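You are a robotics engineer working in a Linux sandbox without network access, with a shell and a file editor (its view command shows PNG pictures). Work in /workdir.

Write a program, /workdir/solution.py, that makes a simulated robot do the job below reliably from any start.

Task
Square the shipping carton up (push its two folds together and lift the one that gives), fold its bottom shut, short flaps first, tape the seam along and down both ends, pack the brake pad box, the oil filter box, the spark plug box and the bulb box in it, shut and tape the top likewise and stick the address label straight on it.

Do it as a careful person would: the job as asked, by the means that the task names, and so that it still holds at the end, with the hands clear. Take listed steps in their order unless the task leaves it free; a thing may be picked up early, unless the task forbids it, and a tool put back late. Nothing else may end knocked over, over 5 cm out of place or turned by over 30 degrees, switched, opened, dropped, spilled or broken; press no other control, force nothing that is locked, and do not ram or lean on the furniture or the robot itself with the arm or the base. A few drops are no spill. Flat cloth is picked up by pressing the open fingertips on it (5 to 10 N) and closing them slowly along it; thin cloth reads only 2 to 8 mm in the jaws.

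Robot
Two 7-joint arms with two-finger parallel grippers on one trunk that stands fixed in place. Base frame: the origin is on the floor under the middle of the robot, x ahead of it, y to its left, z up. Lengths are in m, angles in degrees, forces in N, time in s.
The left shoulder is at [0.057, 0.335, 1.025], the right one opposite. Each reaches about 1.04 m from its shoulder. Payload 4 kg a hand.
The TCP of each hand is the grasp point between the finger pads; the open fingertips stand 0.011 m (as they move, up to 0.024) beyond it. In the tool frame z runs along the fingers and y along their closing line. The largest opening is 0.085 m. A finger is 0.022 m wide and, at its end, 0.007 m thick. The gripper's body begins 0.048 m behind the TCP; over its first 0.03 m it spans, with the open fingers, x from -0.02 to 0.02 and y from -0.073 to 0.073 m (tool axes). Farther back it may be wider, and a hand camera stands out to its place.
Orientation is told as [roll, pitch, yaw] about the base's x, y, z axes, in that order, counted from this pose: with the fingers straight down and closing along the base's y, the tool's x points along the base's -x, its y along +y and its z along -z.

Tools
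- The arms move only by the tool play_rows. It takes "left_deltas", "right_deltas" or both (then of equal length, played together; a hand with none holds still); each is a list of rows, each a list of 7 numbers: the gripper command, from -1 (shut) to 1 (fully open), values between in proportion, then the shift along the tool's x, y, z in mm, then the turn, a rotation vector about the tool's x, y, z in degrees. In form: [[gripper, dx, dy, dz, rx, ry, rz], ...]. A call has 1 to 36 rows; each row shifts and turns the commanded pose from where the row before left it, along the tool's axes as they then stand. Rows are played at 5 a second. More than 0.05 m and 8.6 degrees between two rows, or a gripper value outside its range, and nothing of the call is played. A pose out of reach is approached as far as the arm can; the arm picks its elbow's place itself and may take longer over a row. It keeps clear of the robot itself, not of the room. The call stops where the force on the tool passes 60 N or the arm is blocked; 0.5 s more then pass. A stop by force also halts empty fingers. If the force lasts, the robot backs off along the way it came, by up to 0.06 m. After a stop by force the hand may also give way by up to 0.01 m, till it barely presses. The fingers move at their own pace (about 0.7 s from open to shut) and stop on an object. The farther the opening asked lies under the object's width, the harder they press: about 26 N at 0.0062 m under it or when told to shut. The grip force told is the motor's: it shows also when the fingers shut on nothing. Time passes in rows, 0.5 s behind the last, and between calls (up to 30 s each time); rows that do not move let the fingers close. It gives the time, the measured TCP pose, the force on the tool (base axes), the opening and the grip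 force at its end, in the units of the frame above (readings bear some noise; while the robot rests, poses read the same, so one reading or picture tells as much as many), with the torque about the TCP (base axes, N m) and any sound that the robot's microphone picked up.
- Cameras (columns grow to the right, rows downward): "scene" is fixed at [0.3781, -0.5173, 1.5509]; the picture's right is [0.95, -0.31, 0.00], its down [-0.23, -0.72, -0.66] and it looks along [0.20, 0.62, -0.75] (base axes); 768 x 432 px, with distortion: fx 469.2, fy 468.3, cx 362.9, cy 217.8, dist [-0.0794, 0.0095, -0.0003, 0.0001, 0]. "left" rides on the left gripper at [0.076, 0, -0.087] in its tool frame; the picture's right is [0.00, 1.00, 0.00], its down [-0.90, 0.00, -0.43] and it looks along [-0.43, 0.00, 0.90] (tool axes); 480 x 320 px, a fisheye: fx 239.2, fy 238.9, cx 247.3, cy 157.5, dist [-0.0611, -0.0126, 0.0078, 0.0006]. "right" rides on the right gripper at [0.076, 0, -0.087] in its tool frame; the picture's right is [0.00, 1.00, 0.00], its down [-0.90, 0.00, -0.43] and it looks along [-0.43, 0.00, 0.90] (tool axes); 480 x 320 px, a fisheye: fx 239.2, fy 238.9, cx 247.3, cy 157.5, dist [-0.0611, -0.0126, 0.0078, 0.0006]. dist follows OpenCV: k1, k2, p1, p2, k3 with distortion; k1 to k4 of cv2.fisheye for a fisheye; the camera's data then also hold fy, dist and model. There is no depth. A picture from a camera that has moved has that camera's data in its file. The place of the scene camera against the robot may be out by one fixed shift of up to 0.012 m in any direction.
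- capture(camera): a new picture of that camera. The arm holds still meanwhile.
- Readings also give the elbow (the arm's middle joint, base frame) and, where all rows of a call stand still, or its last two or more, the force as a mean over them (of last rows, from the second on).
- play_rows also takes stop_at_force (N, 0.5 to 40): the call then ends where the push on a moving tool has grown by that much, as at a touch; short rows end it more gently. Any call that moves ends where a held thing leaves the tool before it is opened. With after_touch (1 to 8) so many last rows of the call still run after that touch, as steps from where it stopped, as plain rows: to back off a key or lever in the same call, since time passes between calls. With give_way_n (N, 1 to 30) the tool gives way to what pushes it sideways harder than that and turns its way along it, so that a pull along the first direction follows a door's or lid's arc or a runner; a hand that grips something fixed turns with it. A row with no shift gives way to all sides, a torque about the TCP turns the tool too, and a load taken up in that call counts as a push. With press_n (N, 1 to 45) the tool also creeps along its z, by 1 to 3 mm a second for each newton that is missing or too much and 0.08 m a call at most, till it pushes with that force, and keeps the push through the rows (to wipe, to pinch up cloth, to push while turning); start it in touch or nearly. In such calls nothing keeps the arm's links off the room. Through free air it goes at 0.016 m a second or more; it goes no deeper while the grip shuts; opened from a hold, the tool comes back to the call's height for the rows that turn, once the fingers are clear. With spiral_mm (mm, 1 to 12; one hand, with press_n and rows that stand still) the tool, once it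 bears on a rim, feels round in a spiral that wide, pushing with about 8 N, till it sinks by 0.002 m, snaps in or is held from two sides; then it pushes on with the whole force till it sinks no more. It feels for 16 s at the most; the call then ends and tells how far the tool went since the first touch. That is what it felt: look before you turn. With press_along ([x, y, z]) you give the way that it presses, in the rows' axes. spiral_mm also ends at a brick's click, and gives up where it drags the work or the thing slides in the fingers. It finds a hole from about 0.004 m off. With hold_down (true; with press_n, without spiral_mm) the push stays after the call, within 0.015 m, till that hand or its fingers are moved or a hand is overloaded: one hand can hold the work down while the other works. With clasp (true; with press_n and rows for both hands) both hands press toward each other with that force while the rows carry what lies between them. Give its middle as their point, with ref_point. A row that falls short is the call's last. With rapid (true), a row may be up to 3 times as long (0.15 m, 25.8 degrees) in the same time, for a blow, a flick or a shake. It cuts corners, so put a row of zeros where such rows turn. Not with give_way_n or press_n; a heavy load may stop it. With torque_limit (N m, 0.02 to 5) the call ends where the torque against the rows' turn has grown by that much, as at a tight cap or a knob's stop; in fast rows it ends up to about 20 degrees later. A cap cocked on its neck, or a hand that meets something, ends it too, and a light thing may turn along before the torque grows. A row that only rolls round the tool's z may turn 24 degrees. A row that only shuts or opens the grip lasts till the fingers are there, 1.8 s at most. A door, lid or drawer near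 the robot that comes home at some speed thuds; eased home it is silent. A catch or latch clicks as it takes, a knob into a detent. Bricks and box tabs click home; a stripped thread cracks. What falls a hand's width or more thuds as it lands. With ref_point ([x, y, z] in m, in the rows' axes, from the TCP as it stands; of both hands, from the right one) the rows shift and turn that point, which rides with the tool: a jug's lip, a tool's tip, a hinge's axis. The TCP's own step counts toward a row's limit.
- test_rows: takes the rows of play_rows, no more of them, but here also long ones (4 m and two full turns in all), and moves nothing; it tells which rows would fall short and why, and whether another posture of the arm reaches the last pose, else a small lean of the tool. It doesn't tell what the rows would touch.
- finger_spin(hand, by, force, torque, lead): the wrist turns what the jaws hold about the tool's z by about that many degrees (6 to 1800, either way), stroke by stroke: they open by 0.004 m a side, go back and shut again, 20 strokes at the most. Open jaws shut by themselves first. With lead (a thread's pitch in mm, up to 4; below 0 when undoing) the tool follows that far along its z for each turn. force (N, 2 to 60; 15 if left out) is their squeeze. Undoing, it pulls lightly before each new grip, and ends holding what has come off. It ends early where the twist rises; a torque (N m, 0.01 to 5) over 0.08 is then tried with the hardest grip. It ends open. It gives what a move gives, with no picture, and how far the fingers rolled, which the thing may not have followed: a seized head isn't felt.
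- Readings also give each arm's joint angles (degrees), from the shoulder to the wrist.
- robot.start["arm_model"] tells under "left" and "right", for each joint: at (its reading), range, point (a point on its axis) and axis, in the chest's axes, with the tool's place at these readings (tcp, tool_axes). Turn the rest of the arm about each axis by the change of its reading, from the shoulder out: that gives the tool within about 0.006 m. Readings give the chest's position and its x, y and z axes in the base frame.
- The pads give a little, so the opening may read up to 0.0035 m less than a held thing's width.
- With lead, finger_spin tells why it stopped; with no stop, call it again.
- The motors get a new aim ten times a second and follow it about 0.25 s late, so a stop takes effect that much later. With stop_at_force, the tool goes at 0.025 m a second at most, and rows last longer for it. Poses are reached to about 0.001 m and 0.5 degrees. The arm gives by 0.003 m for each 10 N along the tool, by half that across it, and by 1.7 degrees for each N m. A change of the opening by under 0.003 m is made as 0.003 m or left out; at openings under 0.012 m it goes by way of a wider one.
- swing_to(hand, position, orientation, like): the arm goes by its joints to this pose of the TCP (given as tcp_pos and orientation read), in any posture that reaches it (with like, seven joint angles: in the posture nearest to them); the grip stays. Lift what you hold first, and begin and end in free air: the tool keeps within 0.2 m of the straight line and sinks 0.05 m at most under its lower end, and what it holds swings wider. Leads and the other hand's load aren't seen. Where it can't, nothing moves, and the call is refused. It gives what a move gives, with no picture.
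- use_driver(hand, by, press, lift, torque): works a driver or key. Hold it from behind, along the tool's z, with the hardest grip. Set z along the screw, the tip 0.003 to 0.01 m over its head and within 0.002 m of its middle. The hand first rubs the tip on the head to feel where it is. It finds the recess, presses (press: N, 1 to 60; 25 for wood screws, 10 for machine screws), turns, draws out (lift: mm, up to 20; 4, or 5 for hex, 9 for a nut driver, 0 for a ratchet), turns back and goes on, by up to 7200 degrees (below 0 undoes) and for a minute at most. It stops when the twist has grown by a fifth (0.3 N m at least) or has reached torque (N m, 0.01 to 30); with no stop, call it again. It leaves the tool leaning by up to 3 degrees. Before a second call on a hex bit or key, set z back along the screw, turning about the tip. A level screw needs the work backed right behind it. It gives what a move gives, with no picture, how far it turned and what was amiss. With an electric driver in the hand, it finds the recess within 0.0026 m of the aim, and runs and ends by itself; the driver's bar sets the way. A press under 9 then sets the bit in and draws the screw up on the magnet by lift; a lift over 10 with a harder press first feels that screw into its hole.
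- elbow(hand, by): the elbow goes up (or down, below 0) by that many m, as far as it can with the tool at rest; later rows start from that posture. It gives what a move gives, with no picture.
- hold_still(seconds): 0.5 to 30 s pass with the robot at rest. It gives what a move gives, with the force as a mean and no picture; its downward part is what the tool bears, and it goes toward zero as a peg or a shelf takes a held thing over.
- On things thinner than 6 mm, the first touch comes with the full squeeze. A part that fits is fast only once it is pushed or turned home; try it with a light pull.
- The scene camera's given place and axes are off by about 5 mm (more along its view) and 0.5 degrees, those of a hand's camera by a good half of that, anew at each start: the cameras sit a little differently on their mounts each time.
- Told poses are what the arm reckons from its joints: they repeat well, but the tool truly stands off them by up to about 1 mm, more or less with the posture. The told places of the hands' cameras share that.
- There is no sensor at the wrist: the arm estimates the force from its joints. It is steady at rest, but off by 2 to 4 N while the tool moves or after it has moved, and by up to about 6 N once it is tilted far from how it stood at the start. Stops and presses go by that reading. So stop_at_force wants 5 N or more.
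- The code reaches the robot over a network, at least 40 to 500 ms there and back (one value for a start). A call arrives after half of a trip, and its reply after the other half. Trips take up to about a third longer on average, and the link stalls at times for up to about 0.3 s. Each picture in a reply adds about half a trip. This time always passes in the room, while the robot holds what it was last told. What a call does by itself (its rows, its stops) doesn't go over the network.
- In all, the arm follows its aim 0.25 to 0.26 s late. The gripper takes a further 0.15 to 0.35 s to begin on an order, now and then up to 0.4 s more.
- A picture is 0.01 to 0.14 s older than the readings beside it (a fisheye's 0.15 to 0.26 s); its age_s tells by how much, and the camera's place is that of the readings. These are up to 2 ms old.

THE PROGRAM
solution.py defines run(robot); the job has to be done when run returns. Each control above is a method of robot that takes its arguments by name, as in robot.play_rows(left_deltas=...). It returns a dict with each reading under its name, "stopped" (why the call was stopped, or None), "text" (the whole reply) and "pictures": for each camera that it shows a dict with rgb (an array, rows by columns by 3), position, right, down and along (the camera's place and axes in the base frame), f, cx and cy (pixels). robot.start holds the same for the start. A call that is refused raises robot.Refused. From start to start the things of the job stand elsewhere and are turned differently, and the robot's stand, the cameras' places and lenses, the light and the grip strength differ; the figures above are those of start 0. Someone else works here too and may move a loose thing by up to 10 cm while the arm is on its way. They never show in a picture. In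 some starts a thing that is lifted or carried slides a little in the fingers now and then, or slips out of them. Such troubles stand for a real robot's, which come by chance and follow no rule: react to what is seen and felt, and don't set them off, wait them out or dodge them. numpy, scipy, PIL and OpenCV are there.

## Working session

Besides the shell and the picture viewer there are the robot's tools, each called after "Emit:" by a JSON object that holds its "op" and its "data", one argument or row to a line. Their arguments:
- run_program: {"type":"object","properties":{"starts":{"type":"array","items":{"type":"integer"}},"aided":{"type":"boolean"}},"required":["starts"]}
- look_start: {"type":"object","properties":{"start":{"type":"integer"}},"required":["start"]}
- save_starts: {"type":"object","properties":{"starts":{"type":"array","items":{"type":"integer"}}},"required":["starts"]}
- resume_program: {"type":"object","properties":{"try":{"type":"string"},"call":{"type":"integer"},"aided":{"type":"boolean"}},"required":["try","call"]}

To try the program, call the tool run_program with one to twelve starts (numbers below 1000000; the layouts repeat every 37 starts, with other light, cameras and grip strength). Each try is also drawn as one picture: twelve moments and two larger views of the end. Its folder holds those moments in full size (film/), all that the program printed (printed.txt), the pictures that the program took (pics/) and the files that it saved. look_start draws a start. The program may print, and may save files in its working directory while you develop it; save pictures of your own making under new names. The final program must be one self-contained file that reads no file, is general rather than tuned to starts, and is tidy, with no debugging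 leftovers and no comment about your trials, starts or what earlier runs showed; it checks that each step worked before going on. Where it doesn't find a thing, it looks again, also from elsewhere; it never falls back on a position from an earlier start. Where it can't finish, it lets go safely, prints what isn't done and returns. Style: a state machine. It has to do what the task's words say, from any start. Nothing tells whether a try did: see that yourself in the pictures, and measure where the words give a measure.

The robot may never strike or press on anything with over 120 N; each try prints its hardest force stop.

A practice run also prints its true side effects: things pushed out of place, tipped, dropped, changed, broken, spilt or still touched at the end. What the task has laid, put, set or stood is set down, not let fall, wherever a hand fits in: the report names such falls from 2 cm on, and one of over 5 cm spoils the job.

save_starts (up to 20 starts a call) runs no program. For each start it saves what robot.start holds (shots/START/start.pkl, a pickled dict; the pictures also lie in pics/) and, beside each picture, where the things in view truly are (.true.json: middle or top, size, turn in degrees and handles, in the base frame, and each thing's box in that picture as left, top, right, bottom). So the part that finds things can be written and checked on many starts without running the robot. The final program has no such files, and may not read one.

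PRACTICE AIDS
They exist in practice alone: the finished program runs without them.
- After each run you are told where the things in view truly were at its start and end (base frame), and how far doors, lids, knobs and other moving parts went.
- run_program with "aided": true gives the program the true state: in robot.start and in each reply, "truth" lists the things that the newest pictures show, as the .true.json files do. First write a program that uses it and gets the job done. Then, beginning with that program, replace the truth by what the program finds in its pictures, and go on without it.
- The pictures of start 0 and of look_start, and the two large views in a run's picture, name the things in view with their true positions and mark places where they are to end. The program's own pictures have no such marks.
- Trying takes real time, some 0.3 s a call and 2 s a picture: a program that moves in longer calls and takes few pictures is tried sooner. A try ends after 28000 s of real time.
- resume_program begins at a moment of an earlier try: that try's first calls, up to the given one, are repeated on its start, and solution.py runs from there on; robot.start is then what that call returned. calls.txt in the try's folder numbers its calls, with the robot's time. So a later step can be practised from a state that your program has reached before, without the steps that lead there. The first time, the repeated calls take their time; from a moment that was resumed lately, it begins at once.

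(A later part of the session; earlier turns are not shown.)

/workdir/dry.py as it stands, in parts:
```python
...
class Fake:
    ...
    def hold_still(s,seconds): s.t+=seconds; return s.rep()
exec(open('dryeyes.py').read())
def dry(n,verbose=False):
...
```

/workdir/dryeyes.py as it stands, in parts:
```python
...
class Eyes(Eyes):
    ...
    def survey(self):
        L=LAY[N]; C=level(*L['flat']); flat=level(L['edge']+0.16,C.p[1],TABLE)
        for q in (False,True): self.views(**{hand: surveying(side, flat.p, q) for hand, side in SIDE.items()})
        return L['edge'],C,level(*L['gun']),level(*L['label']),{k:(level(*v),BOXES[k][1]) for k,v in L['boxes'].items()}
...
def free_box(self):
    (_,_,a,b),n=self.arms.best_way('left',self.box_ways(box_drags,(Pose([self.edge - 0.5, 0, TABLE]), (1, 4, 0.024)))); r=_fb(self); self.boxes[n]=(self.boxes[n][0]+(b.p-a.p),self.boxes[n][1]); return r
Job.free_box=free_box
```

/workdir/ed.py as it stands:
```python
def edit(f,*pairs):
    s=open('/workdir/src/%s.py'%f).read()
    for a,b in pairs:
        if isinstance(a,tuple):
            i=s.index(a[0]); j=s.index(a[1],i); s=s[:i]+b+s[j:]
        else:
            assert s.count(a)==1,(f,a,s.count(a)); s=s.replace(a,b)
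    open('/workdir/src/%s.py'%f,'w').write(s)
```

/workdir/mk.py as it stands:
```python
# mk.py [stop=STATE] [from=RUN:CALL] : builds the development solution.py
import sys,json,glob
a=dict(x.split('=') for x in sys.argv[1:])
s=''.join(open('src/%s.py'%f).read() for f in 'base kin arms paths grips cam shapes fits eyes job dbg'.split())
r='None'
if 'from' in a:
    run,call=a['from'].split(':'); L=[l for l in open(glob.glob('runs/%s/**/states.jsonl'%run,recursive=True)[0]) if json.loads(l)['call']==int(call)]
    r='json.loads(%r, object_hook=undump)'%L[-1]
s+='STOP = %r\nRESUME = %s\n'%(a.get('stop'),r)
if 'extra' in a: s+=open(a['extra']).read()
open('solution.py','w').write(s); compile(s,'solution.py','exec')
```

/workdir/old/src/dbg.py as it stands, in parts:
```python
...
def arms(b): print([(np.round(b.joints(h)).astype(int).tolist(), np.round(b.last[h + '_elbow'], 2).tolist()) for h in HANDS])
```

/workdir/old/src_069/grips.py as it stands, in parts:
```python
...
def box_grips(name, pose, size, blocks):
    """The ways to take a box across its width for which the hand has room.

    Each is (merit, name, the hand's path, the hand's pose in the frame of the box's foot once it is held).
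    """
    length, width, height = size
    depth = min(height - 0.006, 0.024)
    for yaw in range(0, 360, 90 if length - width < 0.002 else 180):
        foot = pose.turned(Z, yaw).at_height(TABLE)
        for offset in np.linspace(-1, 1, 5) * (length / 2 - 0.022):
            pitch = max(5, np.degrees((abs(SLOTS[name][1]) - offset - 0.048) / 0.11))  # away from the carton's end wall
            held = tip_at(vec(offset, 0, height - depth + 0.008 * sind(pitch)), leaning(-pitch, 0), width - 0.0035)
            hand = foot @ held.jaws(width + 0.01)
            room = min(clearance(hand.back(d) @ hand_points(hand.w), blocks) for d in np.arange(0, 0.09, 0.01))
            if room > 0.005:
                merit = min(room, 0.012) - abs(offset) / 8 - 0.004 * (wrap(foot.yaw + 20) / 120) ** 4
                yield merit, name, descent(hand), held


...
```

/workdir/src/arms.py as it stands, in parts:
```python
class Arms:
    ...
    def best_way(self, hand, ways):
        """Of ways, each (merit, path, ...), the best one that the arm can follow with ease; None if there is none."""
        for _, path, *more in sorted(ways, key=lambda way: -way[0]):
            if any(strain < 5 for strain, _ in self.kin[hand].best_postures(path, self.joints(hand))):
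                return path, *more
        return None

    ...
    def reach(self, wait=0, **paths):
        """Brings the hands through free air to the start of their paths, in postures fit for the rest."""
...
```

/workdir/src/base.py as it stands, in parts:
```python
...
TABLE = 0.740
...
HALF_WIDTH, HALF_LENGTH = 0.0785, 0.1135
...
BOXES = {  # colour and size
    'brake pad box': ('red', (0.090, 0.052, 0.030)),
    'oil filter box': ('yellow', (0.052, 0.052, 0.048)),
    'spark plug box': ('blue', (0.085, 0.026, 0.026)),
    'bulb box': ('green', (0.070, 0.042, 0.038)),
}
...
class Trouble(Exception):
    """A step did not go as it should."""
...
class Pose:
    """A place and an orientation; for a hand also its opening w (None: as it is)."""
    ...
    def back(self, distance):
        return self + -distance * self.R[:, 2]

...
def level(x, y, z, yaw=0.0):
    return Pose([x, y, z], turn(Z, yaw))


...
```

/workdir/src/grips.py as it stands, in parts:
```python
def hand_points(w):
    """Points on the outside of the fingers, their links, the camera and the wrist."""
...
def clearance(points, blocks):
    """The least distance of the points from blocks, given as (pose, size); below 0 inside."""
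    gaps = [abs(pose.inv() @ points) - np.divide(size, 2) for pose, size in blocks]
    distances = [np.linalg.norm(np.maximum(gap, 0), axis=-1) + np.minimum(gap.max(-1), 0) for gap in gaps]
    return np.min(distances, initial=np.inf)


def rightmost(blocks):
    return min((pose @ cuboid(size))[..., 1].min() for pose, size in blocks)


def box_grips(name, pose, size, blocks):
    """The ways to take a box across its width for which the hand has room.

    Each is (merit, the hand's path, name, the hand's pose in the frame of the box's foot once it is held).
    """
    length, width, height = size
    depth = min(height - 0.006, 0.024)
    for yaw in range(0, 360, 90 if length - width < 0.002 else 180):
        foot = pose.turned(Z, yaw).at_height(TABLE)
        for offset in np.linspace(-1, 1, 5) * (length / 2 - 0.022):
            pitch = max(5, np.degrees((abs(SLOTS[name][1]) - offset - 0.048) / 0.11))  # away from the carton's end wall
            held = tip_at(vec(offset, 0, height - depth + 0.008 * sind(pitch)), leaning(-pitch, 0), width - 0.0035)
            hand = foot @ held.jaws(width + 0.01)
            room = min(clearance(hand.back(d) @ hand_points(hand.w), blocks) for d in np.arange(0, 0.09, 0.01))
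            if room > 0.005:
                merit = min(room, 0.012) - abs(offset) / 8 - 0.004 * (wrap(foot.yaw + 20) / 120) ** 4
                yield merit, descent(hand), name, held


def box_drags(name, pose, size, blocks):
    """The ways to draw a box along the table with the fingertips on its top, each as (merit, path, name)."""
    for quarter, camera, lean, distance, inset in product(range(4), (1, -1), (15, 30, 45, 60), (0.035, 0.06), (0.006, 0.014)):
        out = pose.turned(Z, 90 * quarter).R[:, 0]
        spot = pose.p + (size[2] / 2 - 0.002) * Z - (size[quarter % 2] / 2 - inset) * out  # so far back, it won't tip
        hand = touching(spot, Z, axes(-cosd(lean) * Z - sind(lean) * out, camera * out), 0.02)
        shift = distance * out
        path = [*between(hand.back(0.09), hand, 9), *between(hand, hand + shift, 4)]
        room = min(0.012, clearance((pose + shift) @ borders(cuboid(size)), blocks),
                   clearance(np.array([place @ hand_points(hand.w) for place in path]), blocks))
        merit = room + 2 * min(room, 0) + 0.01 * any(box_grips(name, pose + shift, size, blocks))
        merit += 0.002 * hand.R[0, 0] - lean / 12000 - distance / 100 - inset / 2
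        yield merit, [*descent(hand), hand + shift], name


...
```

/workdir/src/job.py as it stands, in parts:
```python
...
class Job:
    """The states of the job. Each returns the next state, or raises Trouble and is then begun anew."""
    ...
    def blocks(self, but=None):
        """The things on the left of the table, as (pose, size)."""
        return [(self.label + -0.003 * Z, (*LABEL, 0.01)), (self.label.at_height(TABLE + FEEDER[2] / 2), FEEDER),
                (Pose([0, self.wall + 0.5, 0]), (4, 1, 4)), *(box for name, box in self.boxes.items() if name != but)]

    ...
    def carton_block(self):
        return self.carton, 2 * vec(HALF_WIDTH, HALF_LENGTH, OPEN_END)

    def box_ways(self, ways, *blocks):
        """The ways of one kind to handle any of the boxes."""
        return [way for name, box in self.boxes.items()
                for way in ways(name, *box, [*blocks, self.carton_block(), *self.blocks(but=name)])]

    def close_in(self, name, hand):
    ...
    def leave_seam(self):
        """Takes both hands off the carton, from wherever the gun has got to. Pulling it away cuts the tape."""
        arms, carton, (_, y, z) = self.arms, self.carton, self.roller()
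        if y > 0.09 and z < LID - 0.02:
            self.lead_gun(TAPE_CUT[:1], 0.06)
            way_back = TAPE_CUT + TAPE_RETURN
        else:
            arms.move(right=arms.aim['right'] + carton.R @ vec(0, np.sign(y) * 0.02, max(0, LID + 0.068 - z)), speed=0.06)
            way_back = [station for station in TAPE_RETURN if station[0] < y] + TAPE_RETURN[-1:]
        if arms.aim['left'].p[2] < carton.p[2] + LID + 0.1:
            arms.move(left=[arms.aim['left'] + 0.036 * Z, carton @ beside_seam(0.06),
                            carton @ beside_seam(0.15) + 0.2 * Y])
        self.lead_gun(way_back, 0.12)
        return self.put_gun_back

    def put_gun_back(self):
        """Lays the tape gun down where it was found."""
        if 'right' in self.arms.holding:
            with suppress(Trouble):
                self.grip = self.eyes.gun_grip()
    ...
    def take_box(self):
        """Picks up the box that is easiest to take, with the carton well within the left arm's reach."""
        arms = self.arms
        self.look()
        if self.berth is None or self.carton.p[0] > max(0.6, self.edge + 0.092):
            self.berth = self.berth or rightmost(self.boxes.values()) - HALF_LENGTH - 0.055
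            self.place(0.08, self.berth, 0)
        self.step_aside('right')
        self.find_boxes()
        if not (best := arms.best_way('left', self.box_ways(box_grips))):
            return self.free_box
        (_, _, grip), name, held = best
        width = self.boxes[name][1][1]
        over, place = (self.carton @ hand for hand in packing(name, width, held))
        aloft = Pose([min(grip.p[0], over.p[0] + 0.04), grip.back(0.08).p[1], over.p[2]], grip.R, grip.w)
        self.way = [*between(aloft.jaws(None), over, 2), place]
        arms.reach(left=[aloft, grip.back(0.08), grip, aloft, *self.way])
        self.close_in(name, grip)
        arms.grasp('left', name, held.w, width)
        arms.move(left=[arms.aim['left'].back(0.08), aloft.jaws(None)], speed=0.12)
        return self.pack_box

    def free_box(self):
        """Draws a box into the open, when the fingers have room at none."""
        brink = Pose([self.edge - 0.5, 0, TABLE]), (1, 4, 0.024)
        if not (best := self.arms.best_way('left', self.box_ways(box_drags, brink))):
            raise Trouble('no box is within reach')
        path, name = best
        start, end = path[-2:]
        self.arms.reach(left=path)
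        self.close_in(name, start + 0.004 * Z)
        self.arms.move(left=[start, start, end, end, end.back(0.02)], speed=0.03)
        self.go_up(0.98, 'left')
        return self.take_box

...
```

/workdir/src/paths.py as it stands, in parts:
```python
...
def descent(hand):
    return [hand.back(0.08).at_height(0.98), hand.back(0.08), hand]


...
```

View /workdir/v/a.png

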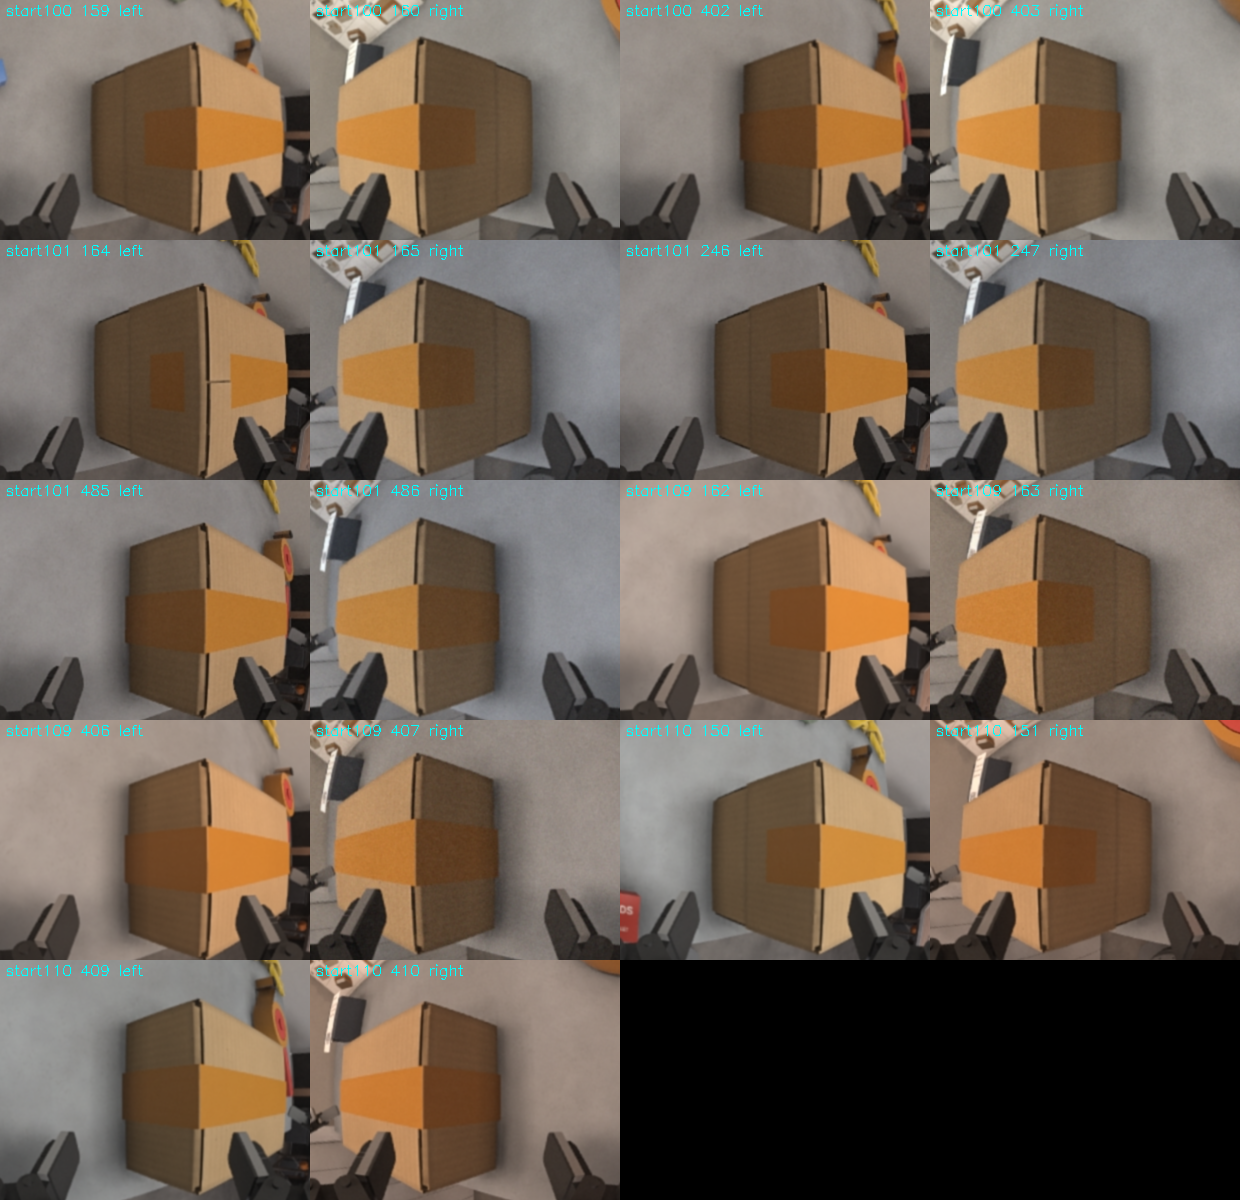

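```bash
cd /workdir && cat > t20.py <<'E'
# can the boxes be taken in the listed order?
import sys; A=sys.argv[1:]; sys.argv=['x']
exec(open('dry.py').read().split("if __name__")[0])
for n in range(int(A[0]),int(A[1])):
    N=str(n); r=Fake(n); r.swings=[]; job=r.job=Job(r); job.survey()
    job.carton=level(job.edge+0.08,rightmost(job.boxes.values())-HALF_LENGTH-0.055,0.79); out=[]
    for name in BOXES:
        ways=list(box_grips(name,*job.boxes[name],[job.carton_block(),*job.blocks(but=name)]))
        b=job.arms.best_way('left',ways)
        if b:
            hand=b[0][-1]; room=min(clearance(hand.back(d) @ hand_points(hand.w), [job.carton_block(),*job.blocks(but=name)]) for d in np.arange(0, 0.09, 0.01))
            out.append('%s r%2.0f o%3.0f'%(name[:3],1000*room,1000*b[2].p[0]))
        else: out.append('%s ---(%d) '%(name[:3],len(ways)))
        del job.boxes[name]
    print(n,*out,sep=' | ',flush=True)
E
(timeout 500 python3 t20.py 0 19 > d1.txt 2>&1 & timeout 500 python3 t20.py 19 37 > d2.txt 2>&1; wait; cat d1.txt d2.txt)
```

```text
0 | bra r30 o  2 | oil r44 o  2 | spa r38 o  2 | bul r32 o  4
1 | bra r47 o  2 | oil r49 o  2 | spa r 8 o-14 | bul r12 o  4
2 | bra r40 o  2 | oil r42 o  2 | spa r11 o  2 | bul r50 o  4
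3 | bra r33 o  2 | oil r44 o  2 | spa r13 o  2 | bul r21 o  4
4 | bra r28 o  2 | oil r31 o  2 | spa r15 o  2 | bul r55 o  4
5 | bra r27 o  2 | oil r44 o  2 | spa r21 o  2 | bul r32 o  4
6 | bra r34 o  2 | oil r31 o  2 | spa r19 o  2 | bul r42 o  4
7 | bra r31 o  2 | oil r43 o  2 | spa r11 o  2 | bul r73 o  4
8 | bra r39 o  2 | oil r32 o  2 | spa r19 o  2 | bul r50 o  4
9 | bra r24 o  2 | oil r41 o  2 | spa r23 o  2 | bul r77 o  4
10 | bra r33 o  2 | oil r44 o  2 | spa r21 o  2 | bul r32 o  4
11 | bra r 6 o -8 | oil r40 o  2 | spa r26 o  2 | bul r59 o  4
12 | bra r39 o  2 | oil r30 o  2 | spa r11 o 23 | bul r48 o  4
13 | bra r16 o  2 | oil r42 o  2 | spa r39 o  2 | bul r33 o  4
14 | bra r19 o  2 | oil r44 o  2 | spa r22 o  2 | bul r27 o  4
15 | bra r34 o  2 | oil r45 o  2 | spa r26 o  2 | bul r55 o  4
16 | bra r21 o  2 | oil r43 o  2 | spa r26 o  2 | bul r18 o  4
17 | bra r47 o  2 | oil r40 o  2 | spa r19 o  2 | bul r29 o  4
18 | bra r29 o  2 | oil r37 o  2 | spa r41 o  2 | bul r40 o  4
19 | bra r35 o  2 | oil r30 o  2 | spa r30 o  2 | bul r40 o  4
20 | bra r19 o  2 | oil r57 o  2 | spa r21 o  2 | bul r80 o  4
21 | bra r13 o  2 | oil r43 o  2 | spa r36 o  2 | bul r20 o  4
22 | bra r15 o  2 | oil r54 o  2 | spa ---(0)  | bul r29 o  4
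23 | bra r26 o  2 | oil r54 o  2 | spa r 7 o -6 | bul r27 o  4
24 | bra r10 o  2 | oil r49 o  2 | spa ---(0)  | bul r40 o  4
25 | bra r47 o  2 | oil r40 o  2 | spa r 6 o 23 | bul r45 o  4
26 | bra r23 o  2 | oil r47 o  2 | spa r24 o  2 | bul ---(0) 
27 | bra r23 o  2 | oil r56 o  2 | spa ---(0)  | bul r45 o  4
28 | bra r37 o  2 | oil r55 o  2 | spa r26 o  2 | bul r49 o  4
29 | bra r26 o  2 | oil r39 o  2 | spa r33 o  2 | bul r48 o  4
30 | bra r19 o  2 | oil r54 o  2 | spa r24 o  2 | bul r23 o  4
31 | bra r16 o  2 | oil r44 o  2 | spa r23 o  2 | bul r32 o  4
32 | bra r18 o  2 | oil r57 o  2 | spa r12 o 12 | bul r52 o  4
33 | bra r12 o  2 | oil r51 o  2 | spa r25 o  2 | bul r27 o  4
34 | bra r11 o  2 | oil r66 o  2 | spa r29 o  2 | bul r56 o  4
35 | bra r30 o  2 | oil r38 o  2 | spa ---(0)  | bul r26 o  4
36 | bra r13 o  2 | oil r39 o  2 | spa r29 o  2 | bul ---(0) 
```

```bash
cd /workdir && cat t17.py; grep -n "free_box" runs/0[67]*/out.txt | cut -c1-80 | tail -20; sed -n '/# take_box/,/# fold/p' runs/073_start110/out.txt | cut -c1-170 | head -60
```

```text
import dry as D
from dry import *
def trial(seed):
    rng=np.random.default_rng(seed); n=int(rng.integers(37)); D.N=str(n); r=Fake(n); r.swings=[]; job=r.job=Job(r); job.survey()
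    job.upright=True; job.berth=rightmost(job.boxes.values()) - HALF_LENGTH - 0.055; job.carton=level(job.edge+0.08,job.berth,0.79)
    names=list(rng.permutation(list(BOXES)))[:rng.integers(1,5)]; job.boxes={k:job.boxes[k] for k in names}; name=names[0]; pose,size=job.boxes[name]
    brink = Pose([job.edge - 0.5, 0, TABLE]), (1, 4, 0.024); blocks=[brink,(job.carton, 2 * vec(HALF_WIDTH, HALF_LENGTH, OPEN_END))]+job.blocks(but=name)
    for i in range(3000):
        a=rng.uniform(0,360); d=rng.uniform(0.02,0.1); new=level(*(pose.p+d*vec(cosd(a),sind(a),0)),pose.yaw+rng.normal()*20)
        c=clearance(new@boxpts(-vec(*size)/2,vec(*size)/2,0.01),blocks)
        if 0<c<0.012: break
    job.boxes[name]=(new,size); st=job.take_box; seq=[]; out=''; t=time.time()
    try:
        while st!=job.fold:
            if st==job.free_box:
                b=job.best_way(box_drags,brink)
                if b:
                    nm,(_,_,a,e)=b; bl=[blocks[1]]+job.blocks(but=nm)
                    room=min(clearance(p@hand_points(a.w),bl) for p in [*between(a.back(0.09),a,9),*between(a,e,4)]); P,sz=job.boxes[nm]
                    out+=' [%s %s lean %.0f room %.0f/%.0f]'%(nm[:4],(1000*(e.p-a.p))[:2].round(),np.degrees(np.arccos(-a.R[2,2])),1000*room,1000*clearance((P+(e.p-a.p))@borders(cuboid(sz)),bl+[brink]))
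                else: raise Trouble('no drag')
            seq.append(st.__name__); st=st()
            if seq.count('free_box')>4: raise Trouble('loop')
    except Trouble as e:
        import traceback; out+=' FAIL %s %s'%([(f.name,f.lineno) for f in traceback.extract_tb(e.__traceback__)][1:3],e)
    k=job.arms.kin['left']; s=max(k.strain([l[1]['left']]) for l in r.log[20::3]); wall=min(LAY[D.N]['wall']-max(armpts(k,l[1]['left'])[:,1].max()+0.05,(l[2]['left']@hand_points(l[2]['left'].w))[:,1].max()) for l in r.log[20::3])
    print(seed,n,len(names),name[:4],new.p[:2].round(3),round(new.yaw),'s%.0f w%.0f'%(s,1000*wall),out,flush=True)
    if V:
        W={}
        for tag,q,P,sw,c in r.log[20:]:
            A=armpts(k,q['left']); w=(LAY[D.N]['wall']-A[:,1].max()-0.05,LAY[D.N]['wall']-(P['left']@hand_points(P['left'].w))[:,1].max()); tag+=' SW'*bool(sw)
            if min(w)<W.get(tag,(0.01,))[0]: W[tag]=(min(w),np.round(w,3),int(A[:,1].argmax()),q['left'].round(),P['left'].p.round(3))
        print('  wall',LAY[D.N]['wall'],job.wall)
        for t,w in W.items(): print('   ',t,*w[1:])
V=sys.argv[1]=='v'
for seed in (map(int,sys.argv[2:]) if V else range(*map(int,sys.argv[1:]))): trial(seed)
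runs/066_start27/out.txt:84:# free_box call 286 t 699.5
runs/068_start47/out.txt:85:# free_box call 270 t 501.9
runs/068_start47/out.txt:86:TROUBLE 270 the work is out of the left arm's reach 
runs/068_start47/out.txt:87:# free_box call 272 t 510.0
runs/068_start47/out.txt:88:TROUBLE 272 the work is out of the left arm's reach 
runs/068_start47/out.txt:89:# free_box call 274 t 517.2
runs/068_start47/out.txt:90:TROUBLE 274 the work is out of the left arm's reach 
runs/068_start47/out.txt:91:# free_box call 276 t 524.6
runs/068_start47/out.txt:92:TROUBLE 276 the work is out of the left arm's reach 
runs/068_start47/out.txt:93:# free_box call 278 t 532.1
runs/068_start47/out.txt:94:TROUBLE 278 the work is out of the left arm's reach 
runs/068_start47/out.txt:95:# free_box call 280 t 539.6
runs/068_start47/out.txt:96:TROUBLE 280 the work is out of the left arm's reach 
runs/068_start47/out.txt:97:# free_box call 282 t 547.2
runs/068_start47/out.txt:98:TROUBLE 282 the work is out of the left arm's reach 
runs/068_start64/out.txt:81:# free_box call 266 t 531.9
runs/073_start100/out.txt:83:# free_box call 265 t 626.3
runs/073_start101/out.txt:112:# free_box call 354 t 738.7
runs/073_start109/out.txt:84:# free_box call 271 t 534.0
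runs/073_start110/out.txt:90:# free_box call 273 t 588.2
# take_box call 165 t 374.4
   see 168 carton [0.5329, -0.0696, 0.79, -0.3626] [1.67 1.58 1.47 1.55] 0.91 | true [0.5335, -0.068, 0.79] -0.3 Ktf=1 lbf=89.9 lw=89.8 rbf=89.9
   see 171 carton [0.5328, -0.0697, 0.79, -0.5308] [1.62 1.57 1.46 1.57] 0.92 | true [0.5335, -0.068, 0.79] -0.3 Ktf=1 lbf=89.9 lw=89.8 rbf=89.9
   see 180 carton [0.5073, -0.0254, 0.79, -0.4137] [1.8  1.86 1.   1.12] 0.93 | true [0.508, -0.024, 0.79] 0.0 Ktf=1 lbf=89.9 lw=89.8 rbf=89.9
   see 183 brake pad box [0.4857, 0.1938, 0.755, 79.3175] [0.09 0.05 0.03] 0.98 | true ([0.486, 0.195, 0.755], -101.0, 0, '')
   see 185 oil filter box [0.5367, 0.3046, 0.764, 78.8382] [0.05 0.05 0.05] 0.96 | true ([0.536, 0.305, 0.764], -102.0, 0, '')
   see 187 spark plug box [0.5818, 0.2018, 0.753, 2.9003] [0.08 0.03 0.03] 0.95 | true ([0.582, 0.203, 0.753], -176.0, 0, '')
   see 189 bulb box [0.617, 0.3395, 0.759, -80.1455] [0.07 0.04 0.04] 0.91 | true ([0.617, 0.34, 0.759], -81.0, 0, '')
   astray 192 0.0
# pack_box call 195 t 427.5
  ! 197 work:1718/state:1798/pack_box:1617  row 6 (left hand): the force on the tool changed by as much as was asked; the commanded pose now lies on the row's line, as fa
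# check_packed call 200 t 446.3
# take_box call 203 t 450.1
   see 206 carton [0.5074, -0.0255, 0.79, -0.2278] [1.61 2.66 1.25 2.14] 0.94 | true [0.5085, -0.024, 0.79] -0.3 Ktf=1 lbf=89.9 lw=89.8 rbf=89.9
   see 209 brake pad box [0.486, 0.194, 0.755, 79.4848] [0.09 0.05 0.03] 0.98 | true ([0.486, 0.195, 0.755], -101.0, 0, '')
   see 211 spark plug box [0.5813, 0.2024, 0.753, 4.0319] [0.08 0.03 0.03] 0.95 | true ([0.582, 0.203, 0.753], -176.0, 0, '')
   see 213 bulb box [0.6172, 0.34, 0.759, -80.2686] [0.07 0.04 0.04] 0.91 | true ([0.617, 0.34, 0.759], -81.0, 0, '')
   astray 216 0.0
  ! 219 work:1718/state:1798/take_box:1594 stopped in row 5 (left hand): the held thing left the tool
TROUBLE 219 the spark plug box slipped out of the fingers [('take_box', 1594), ('move', 336), ('play', 355)]
# take_box call 221 t 480.5
   see 224 carton [0.5074, -0.0255, 0.79, -0.3875] [1.76 1.37 0.91 1.6 ] 0.94 | true [0.5085, -0.024, 0.79] -0.3 Ktf=1 lbf=89.9 lw=89.8 rbf=89.9
   see 227 brake pad box [0.486, 0.1935, 0.755, 79.529] [0.09 0.05 0.03] 0.98 | true ([0.486, 0.195, 0.755], -101.0, 0, '')
   see 229 spark plug box [0.5862, 0.2024, 0.753, 3.355] [0.08 0.03 0.03] 0.92 | true ([0.587, 0.203, 0.753], -176.0, 0, '')
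   see 231 bulb box [0.6175, 0.3399, 0.759, -80.0748] [0.07 0.04 0.04] 0.87 | true ([0.617, 0.34, 0.759], -81.0, 0, '')
   astray 234 0.0
# pack_box call 237 t 508.1
# check_packed call 242 t 526.7
# take_box call 245 t 530.8
   see 248 carton [0.5062, -0.025, 0.79, 0.454] [-0.17  1.72  1.03  1.44] 0.93 | true [0.507, -0.023, 0.79] 0.5 Ktf=-1 lbf=89.9 lw=89.8 rbf=89.9
   see 251 brake pad box [0.4861, 0.1942, 0.755, 78.8153] [0.09 0.05 0.03] 0.97 | true ([0.486, 0.195, 0.755], -101.0, 0, '')
   see 253 bulb box [0.6171, 0.3396, 0.759, -80.1108] [0.07 0.04 0.04] 0.88 | true ([0.617, 0.34, 0.759], -81.0, 0, '')
   astray 256 0.0
# pack_box call 259 t 556.7
# check_packed call 264 t 576.4
# take_box call 267 t 580.3
   see 270 carton [0.5057, -0.025, 0.79, 0.4803] [0.   2.01 0.83 1.32] 0.94 | true [0.507, -0.023, 0.79] 0.5 Ktf=-1 lbf=89.9 lw=89.8 rbf=89.9
   see 273 bulb box [0.6171, 0.3395, 0.759, -80.4526] [0.07 0.04 0.04] 0.91 | true ([0.617, 0.34, 0.759], -81.0, 0, '')
# free_box call 273 t 588.2
   astray 276 0.0
# take_box call 279 t 604.8
   see 282 carton [0.506, -0.0248, 0.79, 0.3068] [-0.18  1.61  1.05  1.37] 0.93 | true [0.507, -0.023, 0.79] 0.5 Ktf=-1 lbf=89.9 lw=89.8 rbf=89.9
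   see 285 bulb box [0.583, 0.3336, 0.759, 98.8259] [0.07 0.04 0.04] 0.83 | true ([0.583, 0.334, 0.759], -81.0, 0, '')
   see 287 bulb box [0.5827, 0.3338, 0.759, 98.4481] [0.07 0.04 0.04] 0.89 | true ([0.583, 0.334, 0.759], -81.0, 0, '')
   astray 292 0.0
# pack_box call 295 t 636.4
# check_packed call 300 t 657.9
# fold call 303 t 661.9
```

```bash
cd /workdir && python3 - <<'E'
from ed import *
edit('job',('''        """The ways of one kind to handle any of the boxes."""
        return [way for name, box in self.boxes.items()
                for way in ways(name, *box, [*blocks, self.carton_block(), *self.blocks(but=name)])]
''','''        """The best way of one kind to handle a box among the other things."""
        blocks = [*blocks, self.carton_block(), *self.blocks(but=name)]
        return self.arms.best_way('left', ways(name, *self.boxes[name], blocks))
'''),("def box_ways(self, ways, *blocks):","def box_way(self, name, ways, *blocks):"),
('Picks up the box that is easiest to take, with','Picks up the next box, with'),
("""        if not (best := arms.best_way('left', self.box_ways(box_grips))):
            return self.free_box
        (_, _, grip), name, held = best
""","""        if not (best := self.box_way(name, box_grips)):
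            return self.free_box
        (_, _, grip), held = best
"""),
("""left arm's reach.\"\"\"
        arms = self.arms
""","""left arm's reach.\"\"\"
        arms, name = self.arms, next(iter(self.boxes))
"""),
('''        """Draws a box into the open, when the fingers have room at none."""
        brink = Pose([self.edge - 0.5, 0, TABLE]), (1, 4, 0.024)
        if not (best := self.arms.best_way('left', self.box_ways(box_drags, brink))):
            raise Trouble('no box is within reach')
        path, name = best
        start, end = path[-2:]
''','''        """Draws the next box into the open, so that the fingers have room beside it."""
        name, brink = next(iter(self.boxes)), (Pose([self.edge - 0.5, 0, TABLE]), (1, 4, 0.024))
        if not (best := self.box_way(name, box_drags, brink)):
            raise Trouble(f'the {name} is out of reach')
        path, start, end = best
'''))
edit('grips',("the hand's path, name, the hand's","the hand's path, the hand's"),("descent(hand), name, held","descent(hand), held"),
("each as (merit, path, name)","each as (merit, path, start, end)"),("hand + shift], name","hand + shift], hand, hand + shift"))
s=open('t17.py').read()
s=s.replace("names=list(rng.permutation(list(BOXES)))[:rng.integers(1,5)]; job.boxes={k:job.boxes[k] for k in names}; name=names[0]","names=list(BOXES)[max(0,rng.integers(-2,4)):]; job.boxes={k:job.boxes[k] for k in names}; name=names[max(0,rng.integers(-2,len(names)))]")
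s=s.replace("b=job.best_way(box_drags,brink)","nm=next(iter(job.boxes)); b=job.box_way(nm,box_drags,brink)").replace("nm,(_,_,a,e)=b","_,a,e=b")
open('t17.py','w').write(s)
E
(timeout 560 python3 t17.py 0 40 > d1.txt 2>&1 & timeout 560 python3 t17.py 40 80 > d2.txt 2>&1; wait; cat d1.txt d2.txt | wc -l; grep -h "lean\|FAIL\|Err" d1.txt d2.txt | cut -c1-250)
```

```text
21
AttributeError: 'Job' object has no attribute 'box_ways'. Did you mean: 'box_way'?
AttributeError: 'Job' object has no attribute 'box_ways'. Did you mean: 'box_way'?
```

```bash
cd /workdir && python3 - <<'E'
s=open('dryeyes.py').read()
s=s.replace("(_,_,a,b),n=self.arms.best_way('left',self.box_ways(box_drags,(Pose([self.edge - 0.5, 0, TABLE]), (1, 4, 0.024))))","n=next(iter(self.boxes)); _,a,b=self.box_way(n,box_drags,(Pose([self.edge - 0.5, 0, TABLE]), (1, 4, 0.024)))")
open('dryeyes.py','w').write(s)
E
(timeout 560 python3 t17.py 0 40 > d1.txt 2>&1 & timeout 560 python3 t17.py 40 80 > d2.txt 2>&1; wait; cat d1.txt d2.txt | wc -l; grep -h "lean\|FAIL\|Err" d1.txt d2.txt | cut -c1-250)
```

```text
80
1 17 3 spar [0.677 0.403] -110 s2 w89  [spar [-12. -33.] lean 15 room -5/8] [spar [-20. -56.] lean 15 room -8/26]
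4 26 1 bulb [0.637 0.338] -136 s4 w39  [bulb [-24.  25.] lean 15 room 6/43]
8 26 4 brak [0.552 0.277] 41 s4 w58  [bulb [-34.   8.] lean 15 room 24/73]
12 22 4 bulb [0.606 0.409] -97 s3 w38  [spar [-35.   5.] lean 15 room 29/71]
14 5 2 spar [0.656 0.289] -78 s2 w68  [spar [  7. -34.] lean 15 room -3/12] [spar [-59. -12.] lean 45 room 14/13]
20 33 4 brak [0.495 0.215] 0 s3 w80  [brak [ 0. 60.] lean 30 room -2/34]
23 1 2 spar [0.584 0.125] 6 s1 w37  [spar [-4. 35.] lean 45 room 12/46]
26 31 4 oil  [0.467 0.416] -95 s4 w36  [oil  [ -3. -35.] lean 45 room 5/10]
27 0 2 spar [0.538 0.144] -38 s4 w80  [spar [22. 27.] lean 30 room 12/28]
28 24 1 bulb [0.647 0.278] -118 s2 w28  [bulb [-53.  28.] lean 45 room 1/57]
30 3 4 spar [0.682 0.236] 78 s4 w74  [spar [-34.   7.] lean 45 room 5/16]
37 5 2 spar [0.674 0.247] -71 s3 w68  [spar [-57. -20.] lean 45 room 10/28]
39 36 3 oil  [0.465 0.348] -122 s1 w65  [bulb [-34.  -6.] lean 15 room 19/62]
42 3 2 spar [0.681 0.247] 103 s1 w86  [spar [-58. -14.] lean 60 room 2/-1]
44 24 4 spar [0.636 0.182] -88 s4 w74  [spar [-60.  -2.] lean 45 room 6/29]
47 3 2 spar [0.606 0.109] 104 s4 w13  [spar [-9. 34.] lean 60 room -5/8]
52 35 3 oil  [0.55  0.359] -109 s4 w66  [spar [-35.   5.] lean 15 room 26/42]
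54 11 4 brak [0.566 0.178] 165 s4 w80  [brak [ 9. 34.] lean 30 room 0/1]
71 35 4 brak [0.54 0.21] -44 s3 w58  [spar [-35.   5.] lean 15 room 26/42]
72 35 1 bulb [0.664 0.27 ] -91 s5 w98  [bulb [-35.   1.] lean 60 room 2/33]
74 7 1 bulb [0.634 0.421] -143 s3 w43  [bulb [-28. -21.] lean 60 room 10/31]
75 24 4 brak [0.483 0.218] -60 s4 w75  [spar [-32. -13.] lean 30 room 10/42]
78 27 4 brak [0.504 0.127] -167 s4 w56  [brak [-8. 34.] lean 45 room 14/20] [spar [-34.  -6.] lean 15 room 20/57]
79 3 1 bulb [0.68  0.294] -86 s2 w98  [bulb [-35.  -2.] lean 60 room 3/33] [bulb [-35.  -2.] lean 30 room 13/58]
```

```bash
cd /workdir && python3 - <<'E'
from ed import *
edit('job',("""            return self.put_gun_back
        return self.check_boxes if""","""            return self.put_gun_back
        if state == self.free_box:  # a box that is hemmed in has to wait for the others
            name = next(iter(self.boxes))
            self.boxes[name] = self.boxes.pop(name)
            return self.take_box
        return self.check_boxes if"""))
E
(timeout 500 python3 dry.py 22 26 > d1.txt 2>&1 & timeout 500 python3 dry.py 24 35 > d2.txt 2>&1; wait; cat d1.txt d2.txt); python3 mk.py; grep -h "not where it was" runs/0[5-7]*/out.txt | cut -c1-100 | sort | uniq -c | head -30
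```

```text
== 22 t=727  swings 15
   Bstand:228/look              str 0.5 10.6 aa 0.337 hh 999 wall 0.041 sw 0.026
   Bstand:231/roll:84           str 0.5 10.6 aa 0.409 hh 999 wall 0.041 sw 9.000
== 26 t=729  swings 14
== 24 t=751  swings 18
   Bstand:231/roll:84           str 0.7 6.6 aa 0.409 hh 999 wall 0.073 sw 9.000
   Ttake_label:418              str 6.9 0.2 aa 0.497 hh 999 wall 0.111 sw 0.026
   Tstick_label:431             str 7.3 0.2 aa 0.266 hh 999 wall 0.058 sw 9.000
   Tpress_label:450             str 6.2 0.2 aa 0.241 hh 999 wall 0.064 sw 9.000
   Tpress_label:451             str 6.2 0.2 aa 0.190 hh  19 wall 0.064 sw 9.000
   Tpress_label:453             str 6.2 0.2 aa 0.304 hh 999 wall 0.064 sw 9.000
   Tcheck_label:457/step_aside:58 str 6.2 0.2 aa 0.322 hh 999 wall 0.064 sw 0.148
   Tcheck_label:459/look        str 6.2 0.1 aa 0.289 hh 999 wall 0.064 sw 0.102
== 35 t=731  swings 13
   Bstand:228/look              str 0.4 11.6 aa 0.337 hh 999 wall 0.108 sw 0.029
   Bstand:231/roll:84           str 0.2 11.6 aa 0.409 hh 999 wall 0.108 sw 9.000
      1 TROUBLE 100 the tape gun is not where it was [('check_gun', 1538), ('carry_gun', 1355), ('expect', 1
      1 TROUBLE 101 the tape gun is not where it was [('check_gun', 1538), ('carry_gun', 1355), ('expect', 1
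      1 TROUBLE 109 the tape gun is not where it was [('check_gun', 1538), ('carry_gun', 1355), ('expect', 1
      1 TROUBLE 112 the tape gun is not where it was [('check_gun', 1538), ('carry_gun', 1355), ('expect', 1
      1 TROUBLE 118 the tape gun is not where it was [('check_gun', 1538), ('carry_gun', 1355), ('expect', 1
      1 TROUBLE 121 the tape gun is not where it was [('check_gun', 1538), ('carry_gun', 1355), ('expect', 1
      1 TROUBLE 127 the tape gun is not where it was [('check_gun', 1538), ('carry_gun', 1355), ('expect', 1
      1 TROUBLE 130 the tape gun is not where it was [('check_gun', 1538), ('carry_gun', 1355), ('expect', 1
      1 TROUBLE 139 the tape gun is not where it was [('check_gun', 1538), ('carry_gun', 1355), ('expect', 1
      1 TROUBLE 148 the tape gun is not where it was [('check_gun', 1538), ('carry_gun', 1355), ('expect', 1
      1 TROUBLE 157 the tape gun is not where it was [('check_gun', 1538), ('carry_gun', 1355), ('expect', 1
      1 TROUBLE 162 the oil filter box is not where it was [('take_box', 1280), ('expect', 1025)]
      1 TROUBLE 163 the tape gun is not where it was [('check_gun', 1538), ('carry_gun', 1355), ('expect', 1
      1 TROUBLE 166 the tape gun is not where it was [('check_gun', 1538), ('carry_gun', 1355), ('expect', 1
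      1 TROUBLE 172 the tape gun is not where it was [('check_gun', 1538), ('carry_gun', 1355), ('expect', 1
      1 TROUBLE 175 the tape gun is not where it was [('check_gun', 1538), ('carry_gun', 1355), ('expect', 1
      1 TROUBLE 181 the tape gun is not where it was [('check_gun', 1538), ('carry_gun', 1355), ('expect', 1
      1 TROUBLE 184 the tape gun is not where it was [('check_gun', 1538), ('carry_gun', 1355), ('expect', 1
      1 TROUBLE 190 the tape gun is not where it was [('check_gun', 1538), ('carry_gun', 1355), ('expect', 1
      1 TROUBLE 193 the tape gun is not where it was [('check_gun', 1538), ('carry_gun', 1355), ('expect', 1
      1 TROUBLE 199 the tape gun is not where it was [('check_gun', 1538), ('carry_gun', 1355), ('expect', 1
      1 TROUBLE 200 the oil filter box is not where it was [('take_box', 1430), ('expect', 1107)]
      1 TROUBLE 204 the oil filter box is not where it was [('take_box', 1484), ('close_in', 1185), ('expect
      1 TROUBLE 206 the spark plug box is not where it was [('take_box', 1441), ('expect', 1120)]
      1 TROUBLE 208 the tape gun is not where it was [('check_gun', 1538), ('carry_gun', 1355), ('expect', 1
      1 TROUBLE 218 the bulb box is not where it was [('take_box', 1280), ('expect', 1025)]
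      1 TROUBLE 219 the tape gun is not where it was [('check_gun', 1538), ('carry_gun', 1355), ('expect', 1
      1 TROUBLE 221 the oil filter box is not where it was [('take_box', 1462), ('expect', 1122)]
      1 TROUBLE 223 the spark plug box is not where it was [('take_box', 1441), ('expect', 1120)]
      1 TROUBLE 226 the bulb box is not where it was [('take_box', 1491), ('close_in', 1191), ('expect', 113
```

Emit:
{"op": "run_program", "data": {
  "starts": [112,113,114,115,116,117,118,119,120,121,122,123],
  "aided": true
}}

```text
start 112: the program ran to its end; ended at 768 s after 328 calls; force stops 0; side effects: pk gun on the floor; picture: runs/074_start112/film.png
truly, at the start (base frame, m): shipping carton middle [0.572, 0.008, 0.742], turned -89.0 degrees; brake pad box middle [0.501, 0.22, 0.755], turned -23.0 degrees; shipping carton inside top [0.53, 0.007, 0.818], turned -89.0 degrees; oil filter box middle [0.523, 0.359, 0.764], turned -110.0 degrees; spark plug box middle [0.612, 0.189, 0.753], turned -41.0 degrees; bulb box middle [0.606, 0.295, 0.759], turned -96.0 degrees; address label middle [0.743, 0.247, 0.815], turned -84.0 degrees; shipping carton back bottom flap middle [0.49, -0.144, 0.751], turned to 0.0 degrees (shut 90.0, open 0.0); shipping carton front bottom flap middle [0.486, 0.006, 0.742], turned to 0.0 degrees (shut 90.0, open 0.0); shipping carton left bottom flap middle [0.489, 0.041, 0.748], turned to 0.0 degrees (shut 90.0, open 0.0); shipping carton right bottom flap middle [0.494, -0.179, 0.744], turned to -0.0 degrees (shut 90.0, open 0.0); shipping carton back wall middle [0.576, -0.142, 0.751], turned to 178.0 degrees (shut 90.0, open 0.0); shipping carton left wall middle [0.571, 0.043, 0.748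], turned to 2.0 degrees (shut 90.0, open 0.0); shipping carton right wall middle [0.577, -0.177, 0.744], turned to 2.0 degrees (shut 90.0, open 0.0); label feeder middle [0.746, 0.248, 0.777], turned -84.0 degrees; shipping carton back top flap middle [0.662, -0.14, 0.751], turned to 0.0 degrees (shut 90.0, open 0.0)
truly, at the end (base frame, m): shipping carton middle [0.556, -0.123, 0.864], turned -46.0 degrees; brake pad box middle [0.501, 0.22, 0.755], turned -23.0 degrees; shipping carton inside top [0.611, -0.069, 0.906], turned -46.0 degrees; oil filter box middle [0.523, 0.359, 0.764], turned -110.0 degrees; spark plug box middle [0.612, 0.189, 0.753], turned -41.0 degrees; bulb box middle [0.606, 0.295, 0.759], turned -96.0 degrees; address label middle [0.743, 0.247, 0.815], turned -84.0 degrees; shipping carton left bottom flap middle [0.56, -0.016, 0.908], turned to 90.0 degrees (shut 90.0, open 0.0); shipping carton left wall middle [0.533, 0.011, 0.864], turned to 89.8 degrees (shut 90.0, open 0.0); shipping carton back bottom flap middle [0.639, -0.042, 0.912], turned to 90.3 degrees (shut 90.0, open 0.0); shipping carton left top flap middle [0.533, 0.011, 0.782], turned to -0.0 degrees (shut 90.0, open 0.0); shipping carton front bottom flap middle [0.583, -0.096, 0.912], turned to 90.3 degrees (shut 90.0, open 0.0); shipping carton back wall middle [0.666, -0.016, 0.864], turned to 90.2 degrees (shut 90.0, open 0.0); shipping carton right bottom flap middle [0.662, -0.122, 0.908], turned to 90.0 degrees (shut 90.0, open 0.0); shipping carton back top flap middle [0.667, -0.015, 0.778], turned to -1.8 degrees (shut 90.0, open 0.0); label feeder middle [0.746, 0.248, 0.777], turned -84.0 degrees
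truly, parts that move: shipping carton back bottom flap turns from 90 (shut) to 0 (open) degrees: 0 at the start, 0 to 90.3 on the way, 90.3 at the end; shipping carton front bottom flap turns from 90 (shut) to 0 (open) degrees: 0 at the start, 0 to 90.3 on the way, 90.3 at the end; shipping carton left bottom flap turns from 90 (shut) to 0 (open) degrees: 0 at the start, 0 to 104.6 on the way, 90 at the end; shipping carton right bottom flap turns from 90 (shut) to 0 (open) degrees: -0 at the start, -0 to 94.1 on the way, 90 at the end; shipping carton back wall turns from 90 (shut) to 0 (open) degrees: 178 at the start, 47 to 178 on the way, 90.2 at the end; shipping carton left wall turns from 90 (shut) to 0 (open) degrees: 2 at the start, 2 to 133 on the way, 89.8 at the end; shipping carton right wall turns from 90 (shut) to 0 (open) degrees: 2 at the start, 2 to 133 on the way, 89.8 at the end; shipping carton back top flap turns from 90 (shut) to 0 (open) degrees: 0 at the start, -2.7 to 7.4 on the way, -1.8 at the end
tape: the tape gun slipped out of the fingers
check_gun: the fingers missed the tape gun
check_gun: the fingers missed the tape gun
check_gun: the fingers missed the tape gun
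check_gun: the fingers missed the tape gun
check_gun: the fingers missed the tape gun
check_gun: the fingers missed the tape gun
check_gun: the fingers missed the tape gun
check_gun: the fingers missed the tape gun
check_gun: the fingers missed the tape gun
check_gun: right hand out of reach, approached as far as the arm can: row 2 (row 2: the arm would meet the other arm; short by 0.017 m and 3.0 degrees)
check_gun: the fingers missed the tape gun
check_gun: the fingers missed the tape gun
Not done: the job from the step "check gun" on.

start 113: the program ran to its end; ended at 1006 s after 433 calls; force stops 0; side effects: none; picture: runs/074_start113/film.png
truly, at the start (base frame, m): brake pad box middle [0.496, 0.225, 0.755], turned -107.0 degrees; shipping carton inside top [0.566, 0.011, 0.818], turned -91.0 degrees; oil filter box middle [0.508, 0.333, 0.764], turned -103.0 degrees; spark plug box middle [0.605, 0.235, 0.753], turned -106.0 degrees; bulb box middle [0.597, 0.342, 0.759], turned -81.0 degrees; address label middle [0.758, 0.217, 0.815], turned -120.0 degrees; shipping carton back bottom flap middle [0.519, -0.138, 0.751], turned to 0.0 degrees (shut 90.0, open 0.0); shipping carton right bottom flap middle [0.522, -0.173, 0.744], turned to -0.0 degrees (shut 90.0, open 0.0); shipping carton front bottom flap middle [0.522, 0.012, 0.742], turned to 0.0 degrees (shut 90.0, open 0.0); shipping carton back wall middle [0.605, -0.14, 0.751], turned to 178.0 degrees (shut 90.0, open 0.0); shipping carton left bottom flap middle [0.526, 0.047, 0.748], turned to 0.0 degrees (shut 90.0, open 0.0); shipping carton right wall middle [0.605, -0.175, 0.744], turned to 2.0 degrees (shut 90.0, open 0.0); shipping carton left wall middle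 [0.609, 0.045, 0.748], turned to 2.0 degrees (shut 90.0, open 0.0); shipping carton back top flap middle [0.692, -0.141, 0.751], turned to 0.0 degrees (shut 90.0, open 0.0); shipping carton right top flap middle [0.687, -0.176, 0.744], turned to -0.0 degrees (shut 90.0, open 0.0); label feeder middle [0.76, 0.215, 0.777], turned -120.0 degrees
truly, at the end (base frame, m): shipping carton middle [0.618, -0.105, 0.79], turned -90.0 degrees; address label middle [0.58, -0.105, 0.84], turned 179.0 degrees; shipping carton front top flap middle [0.58, -0.104, 0.838], turned to 90.3 degrees (shut 90.0, open 0.0); shipping carton back top flap middle [0.503, -0.104, 0.838], turned to 90.2 degrees (shut 90.0, open 0.0); shipping carton left top flap middle [0.542, -0.03, 0.834], turned to 90.0 degrees (shut 90.0, open 0.0); shipping carton right top flap middle [0.541, -0.178, 0.834], turned to 90.0 degrees (shut 90.0, open 0.0); shipping carton back wall middle [0.464, -0.103, 0.79], turned to 90.2 degrees (shut 90.0, open 0.0); shipping carton left wall middle [0.542, 0.008, 0.79], turned to 89.8 degrees (shut 90.0, open 0.0); shipping carton right wall middle [0.54, -0.216, 0.79], turned to 89.8 degrees (shut 90.0, open 0.0); red tape gun middle [0.631, -0.417, 0.769], turned 24.0 degrees; label feeder middle [0.748, 0.22, 0.777], turned -121.0 degrees; green work shorts middle [0.951, -0.116, 0.77], its own corners (two of the hem, then the upper outer ends) [[0.902, -0.107, 0.741], [0.906, -0.218, 0.741], [1.024, -0.239, 0.744], [1.048, -0.098, 0.743]], the middle of its top edge [0.974, -0.196, 0.741], 19% lying open
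truly, parts that move: shipping carton back bottom flap turns from 90 (shut) to 0 (open) degrees: 0 at the start, 0 to 90.3 on the way, 90 at the end; shipping carton right bottom flap turns from 90 (shut) to 0 (open) degrees: -0 at the start, -0 to 96.6 on the way, 89.7 at the end; shipping carton front bottom flap turns from 90 (shut) to 0 (open) degrees: 0 at the start, 0 to 90.3 on the way, 90 at the end; shipping carton back wall turns from 90 (shut) to 0 (open) degrees: 178 at the start, 46.7 to 178 on the way, 90.2 at the end; shipping carton left bottom flap turns from 90 (shut) to 0 (open) degrees: 0 at the start, 0 to 105.2 on the way, 89.7 at the end; shipping carton right wall turns from 90 (shut) to 0 (open) degrees: 2 at the start, 2 to 133.3 on the way, 89.8 at the end; shipping carton left wall turns from 90 (shut) to 0 (open) degrees: 2 at the start, 2 to 133.3 on the way, 89.8 at the end; shipping carton back top flap turns from 90 (shut) to 0 (open) degrees: 0 at the start, -1.5 to 90.3 on the way, 90.2 at the end
take_box: the spark plug box slipped out of the fingers

start 114: the program ran to its end; ended at 875 s after 425 calls; force stops 0; side effects: none; picture: runs/074_start114/film.png
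truly, at the start (base frame, m): shipping carton middle [0.613, 0.017, 0.742], turned -89.0 degrees; brake pad box middle [0.515, 0.213, 0.755], turned 115.0 degrees; shipping carton inside top [0.57, 0.016, 0.818], turned -89.0 degrees; oil filter box middle [0.515, 0.36, 0.764], turned -137.0 degrees; spark plug box middle [0.626, 0.199, 0.753], turned 84.0 degrees; bulb box middle [0.602, 0.309, 0.759], turned -85.0 degrees; address label middle [0.764, 0.286, 0.815], turned -90.0 degrees; shipping carton back bottom flap middle [0.529, -0.134, 0.751], turned to 0.0 degrees (shut 90.0, open 0.0); shipping carton front bottom flap middle [0.526, 0.015, 0.742], turned to 0.0 degrees (shut 90.0, open 0.0); shipping carton left bottom flap middle [0.529, 0.051, 0.748], turned to 0.0 degrees (shut 90.0, open 0.0); shipping carton right bottom flap middle [0.534, -0.17, 0.744], turned to -0.0 degrees (shut 90.0, open 0.0)
truly, at the end (base frame, m): shipping carton middle [0.621, -0.092, 0.79], turned -90.0 degrees; address label middle [0.585, -0.096, 0.84], turned 180.0 degrees; shipping carton front top flap middle [0.583, -0.092, 0.838], turned to 90.3 degrees (shut 90.0, open 0.0); shipping carton back top flap middle [0.506, -0.092, 0.838], turned to 90.2 degrees (shut 90.0, open 0.0); shipping carton right top flap middle [0.544, -0.165, 0.834], turned to 90.0 degrees (shut 90.0, open 0.0); shipping carton left top flap middle [0.545, -0.018, 0.834], turned to 90.0 degrees (shut 90.0, open 0.0); shipping carton back wall middle [0.468, -0.091, 0.79], turned to 90.0 degrees (shut 90.0, open 0.0); shipping carton right wall middle [0.544, -0.204, 0.79], turned to 90.0 degrees (shut 90.0, open 0.0); shipping carton left wall middle [0.545, 0.02, 0.79], turned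 to 90.0 degrees (shut 90.0, open 0.0); red tape gun middle [0.657, -0.403, 0.769], turned -21.0 degrees; green work shorts middle [0.951, -0.116, 0.77], its own corners (two of the hem, then the upper outer ends) [[0.902, -0.107, 0.741], [0.906, -0.218, 0.741], [1.024, -0.239, 0.744], [1.048, -0.098, 0.743]], the middle of its top edge [0.974, -0.196, 0.741], 19% lying open
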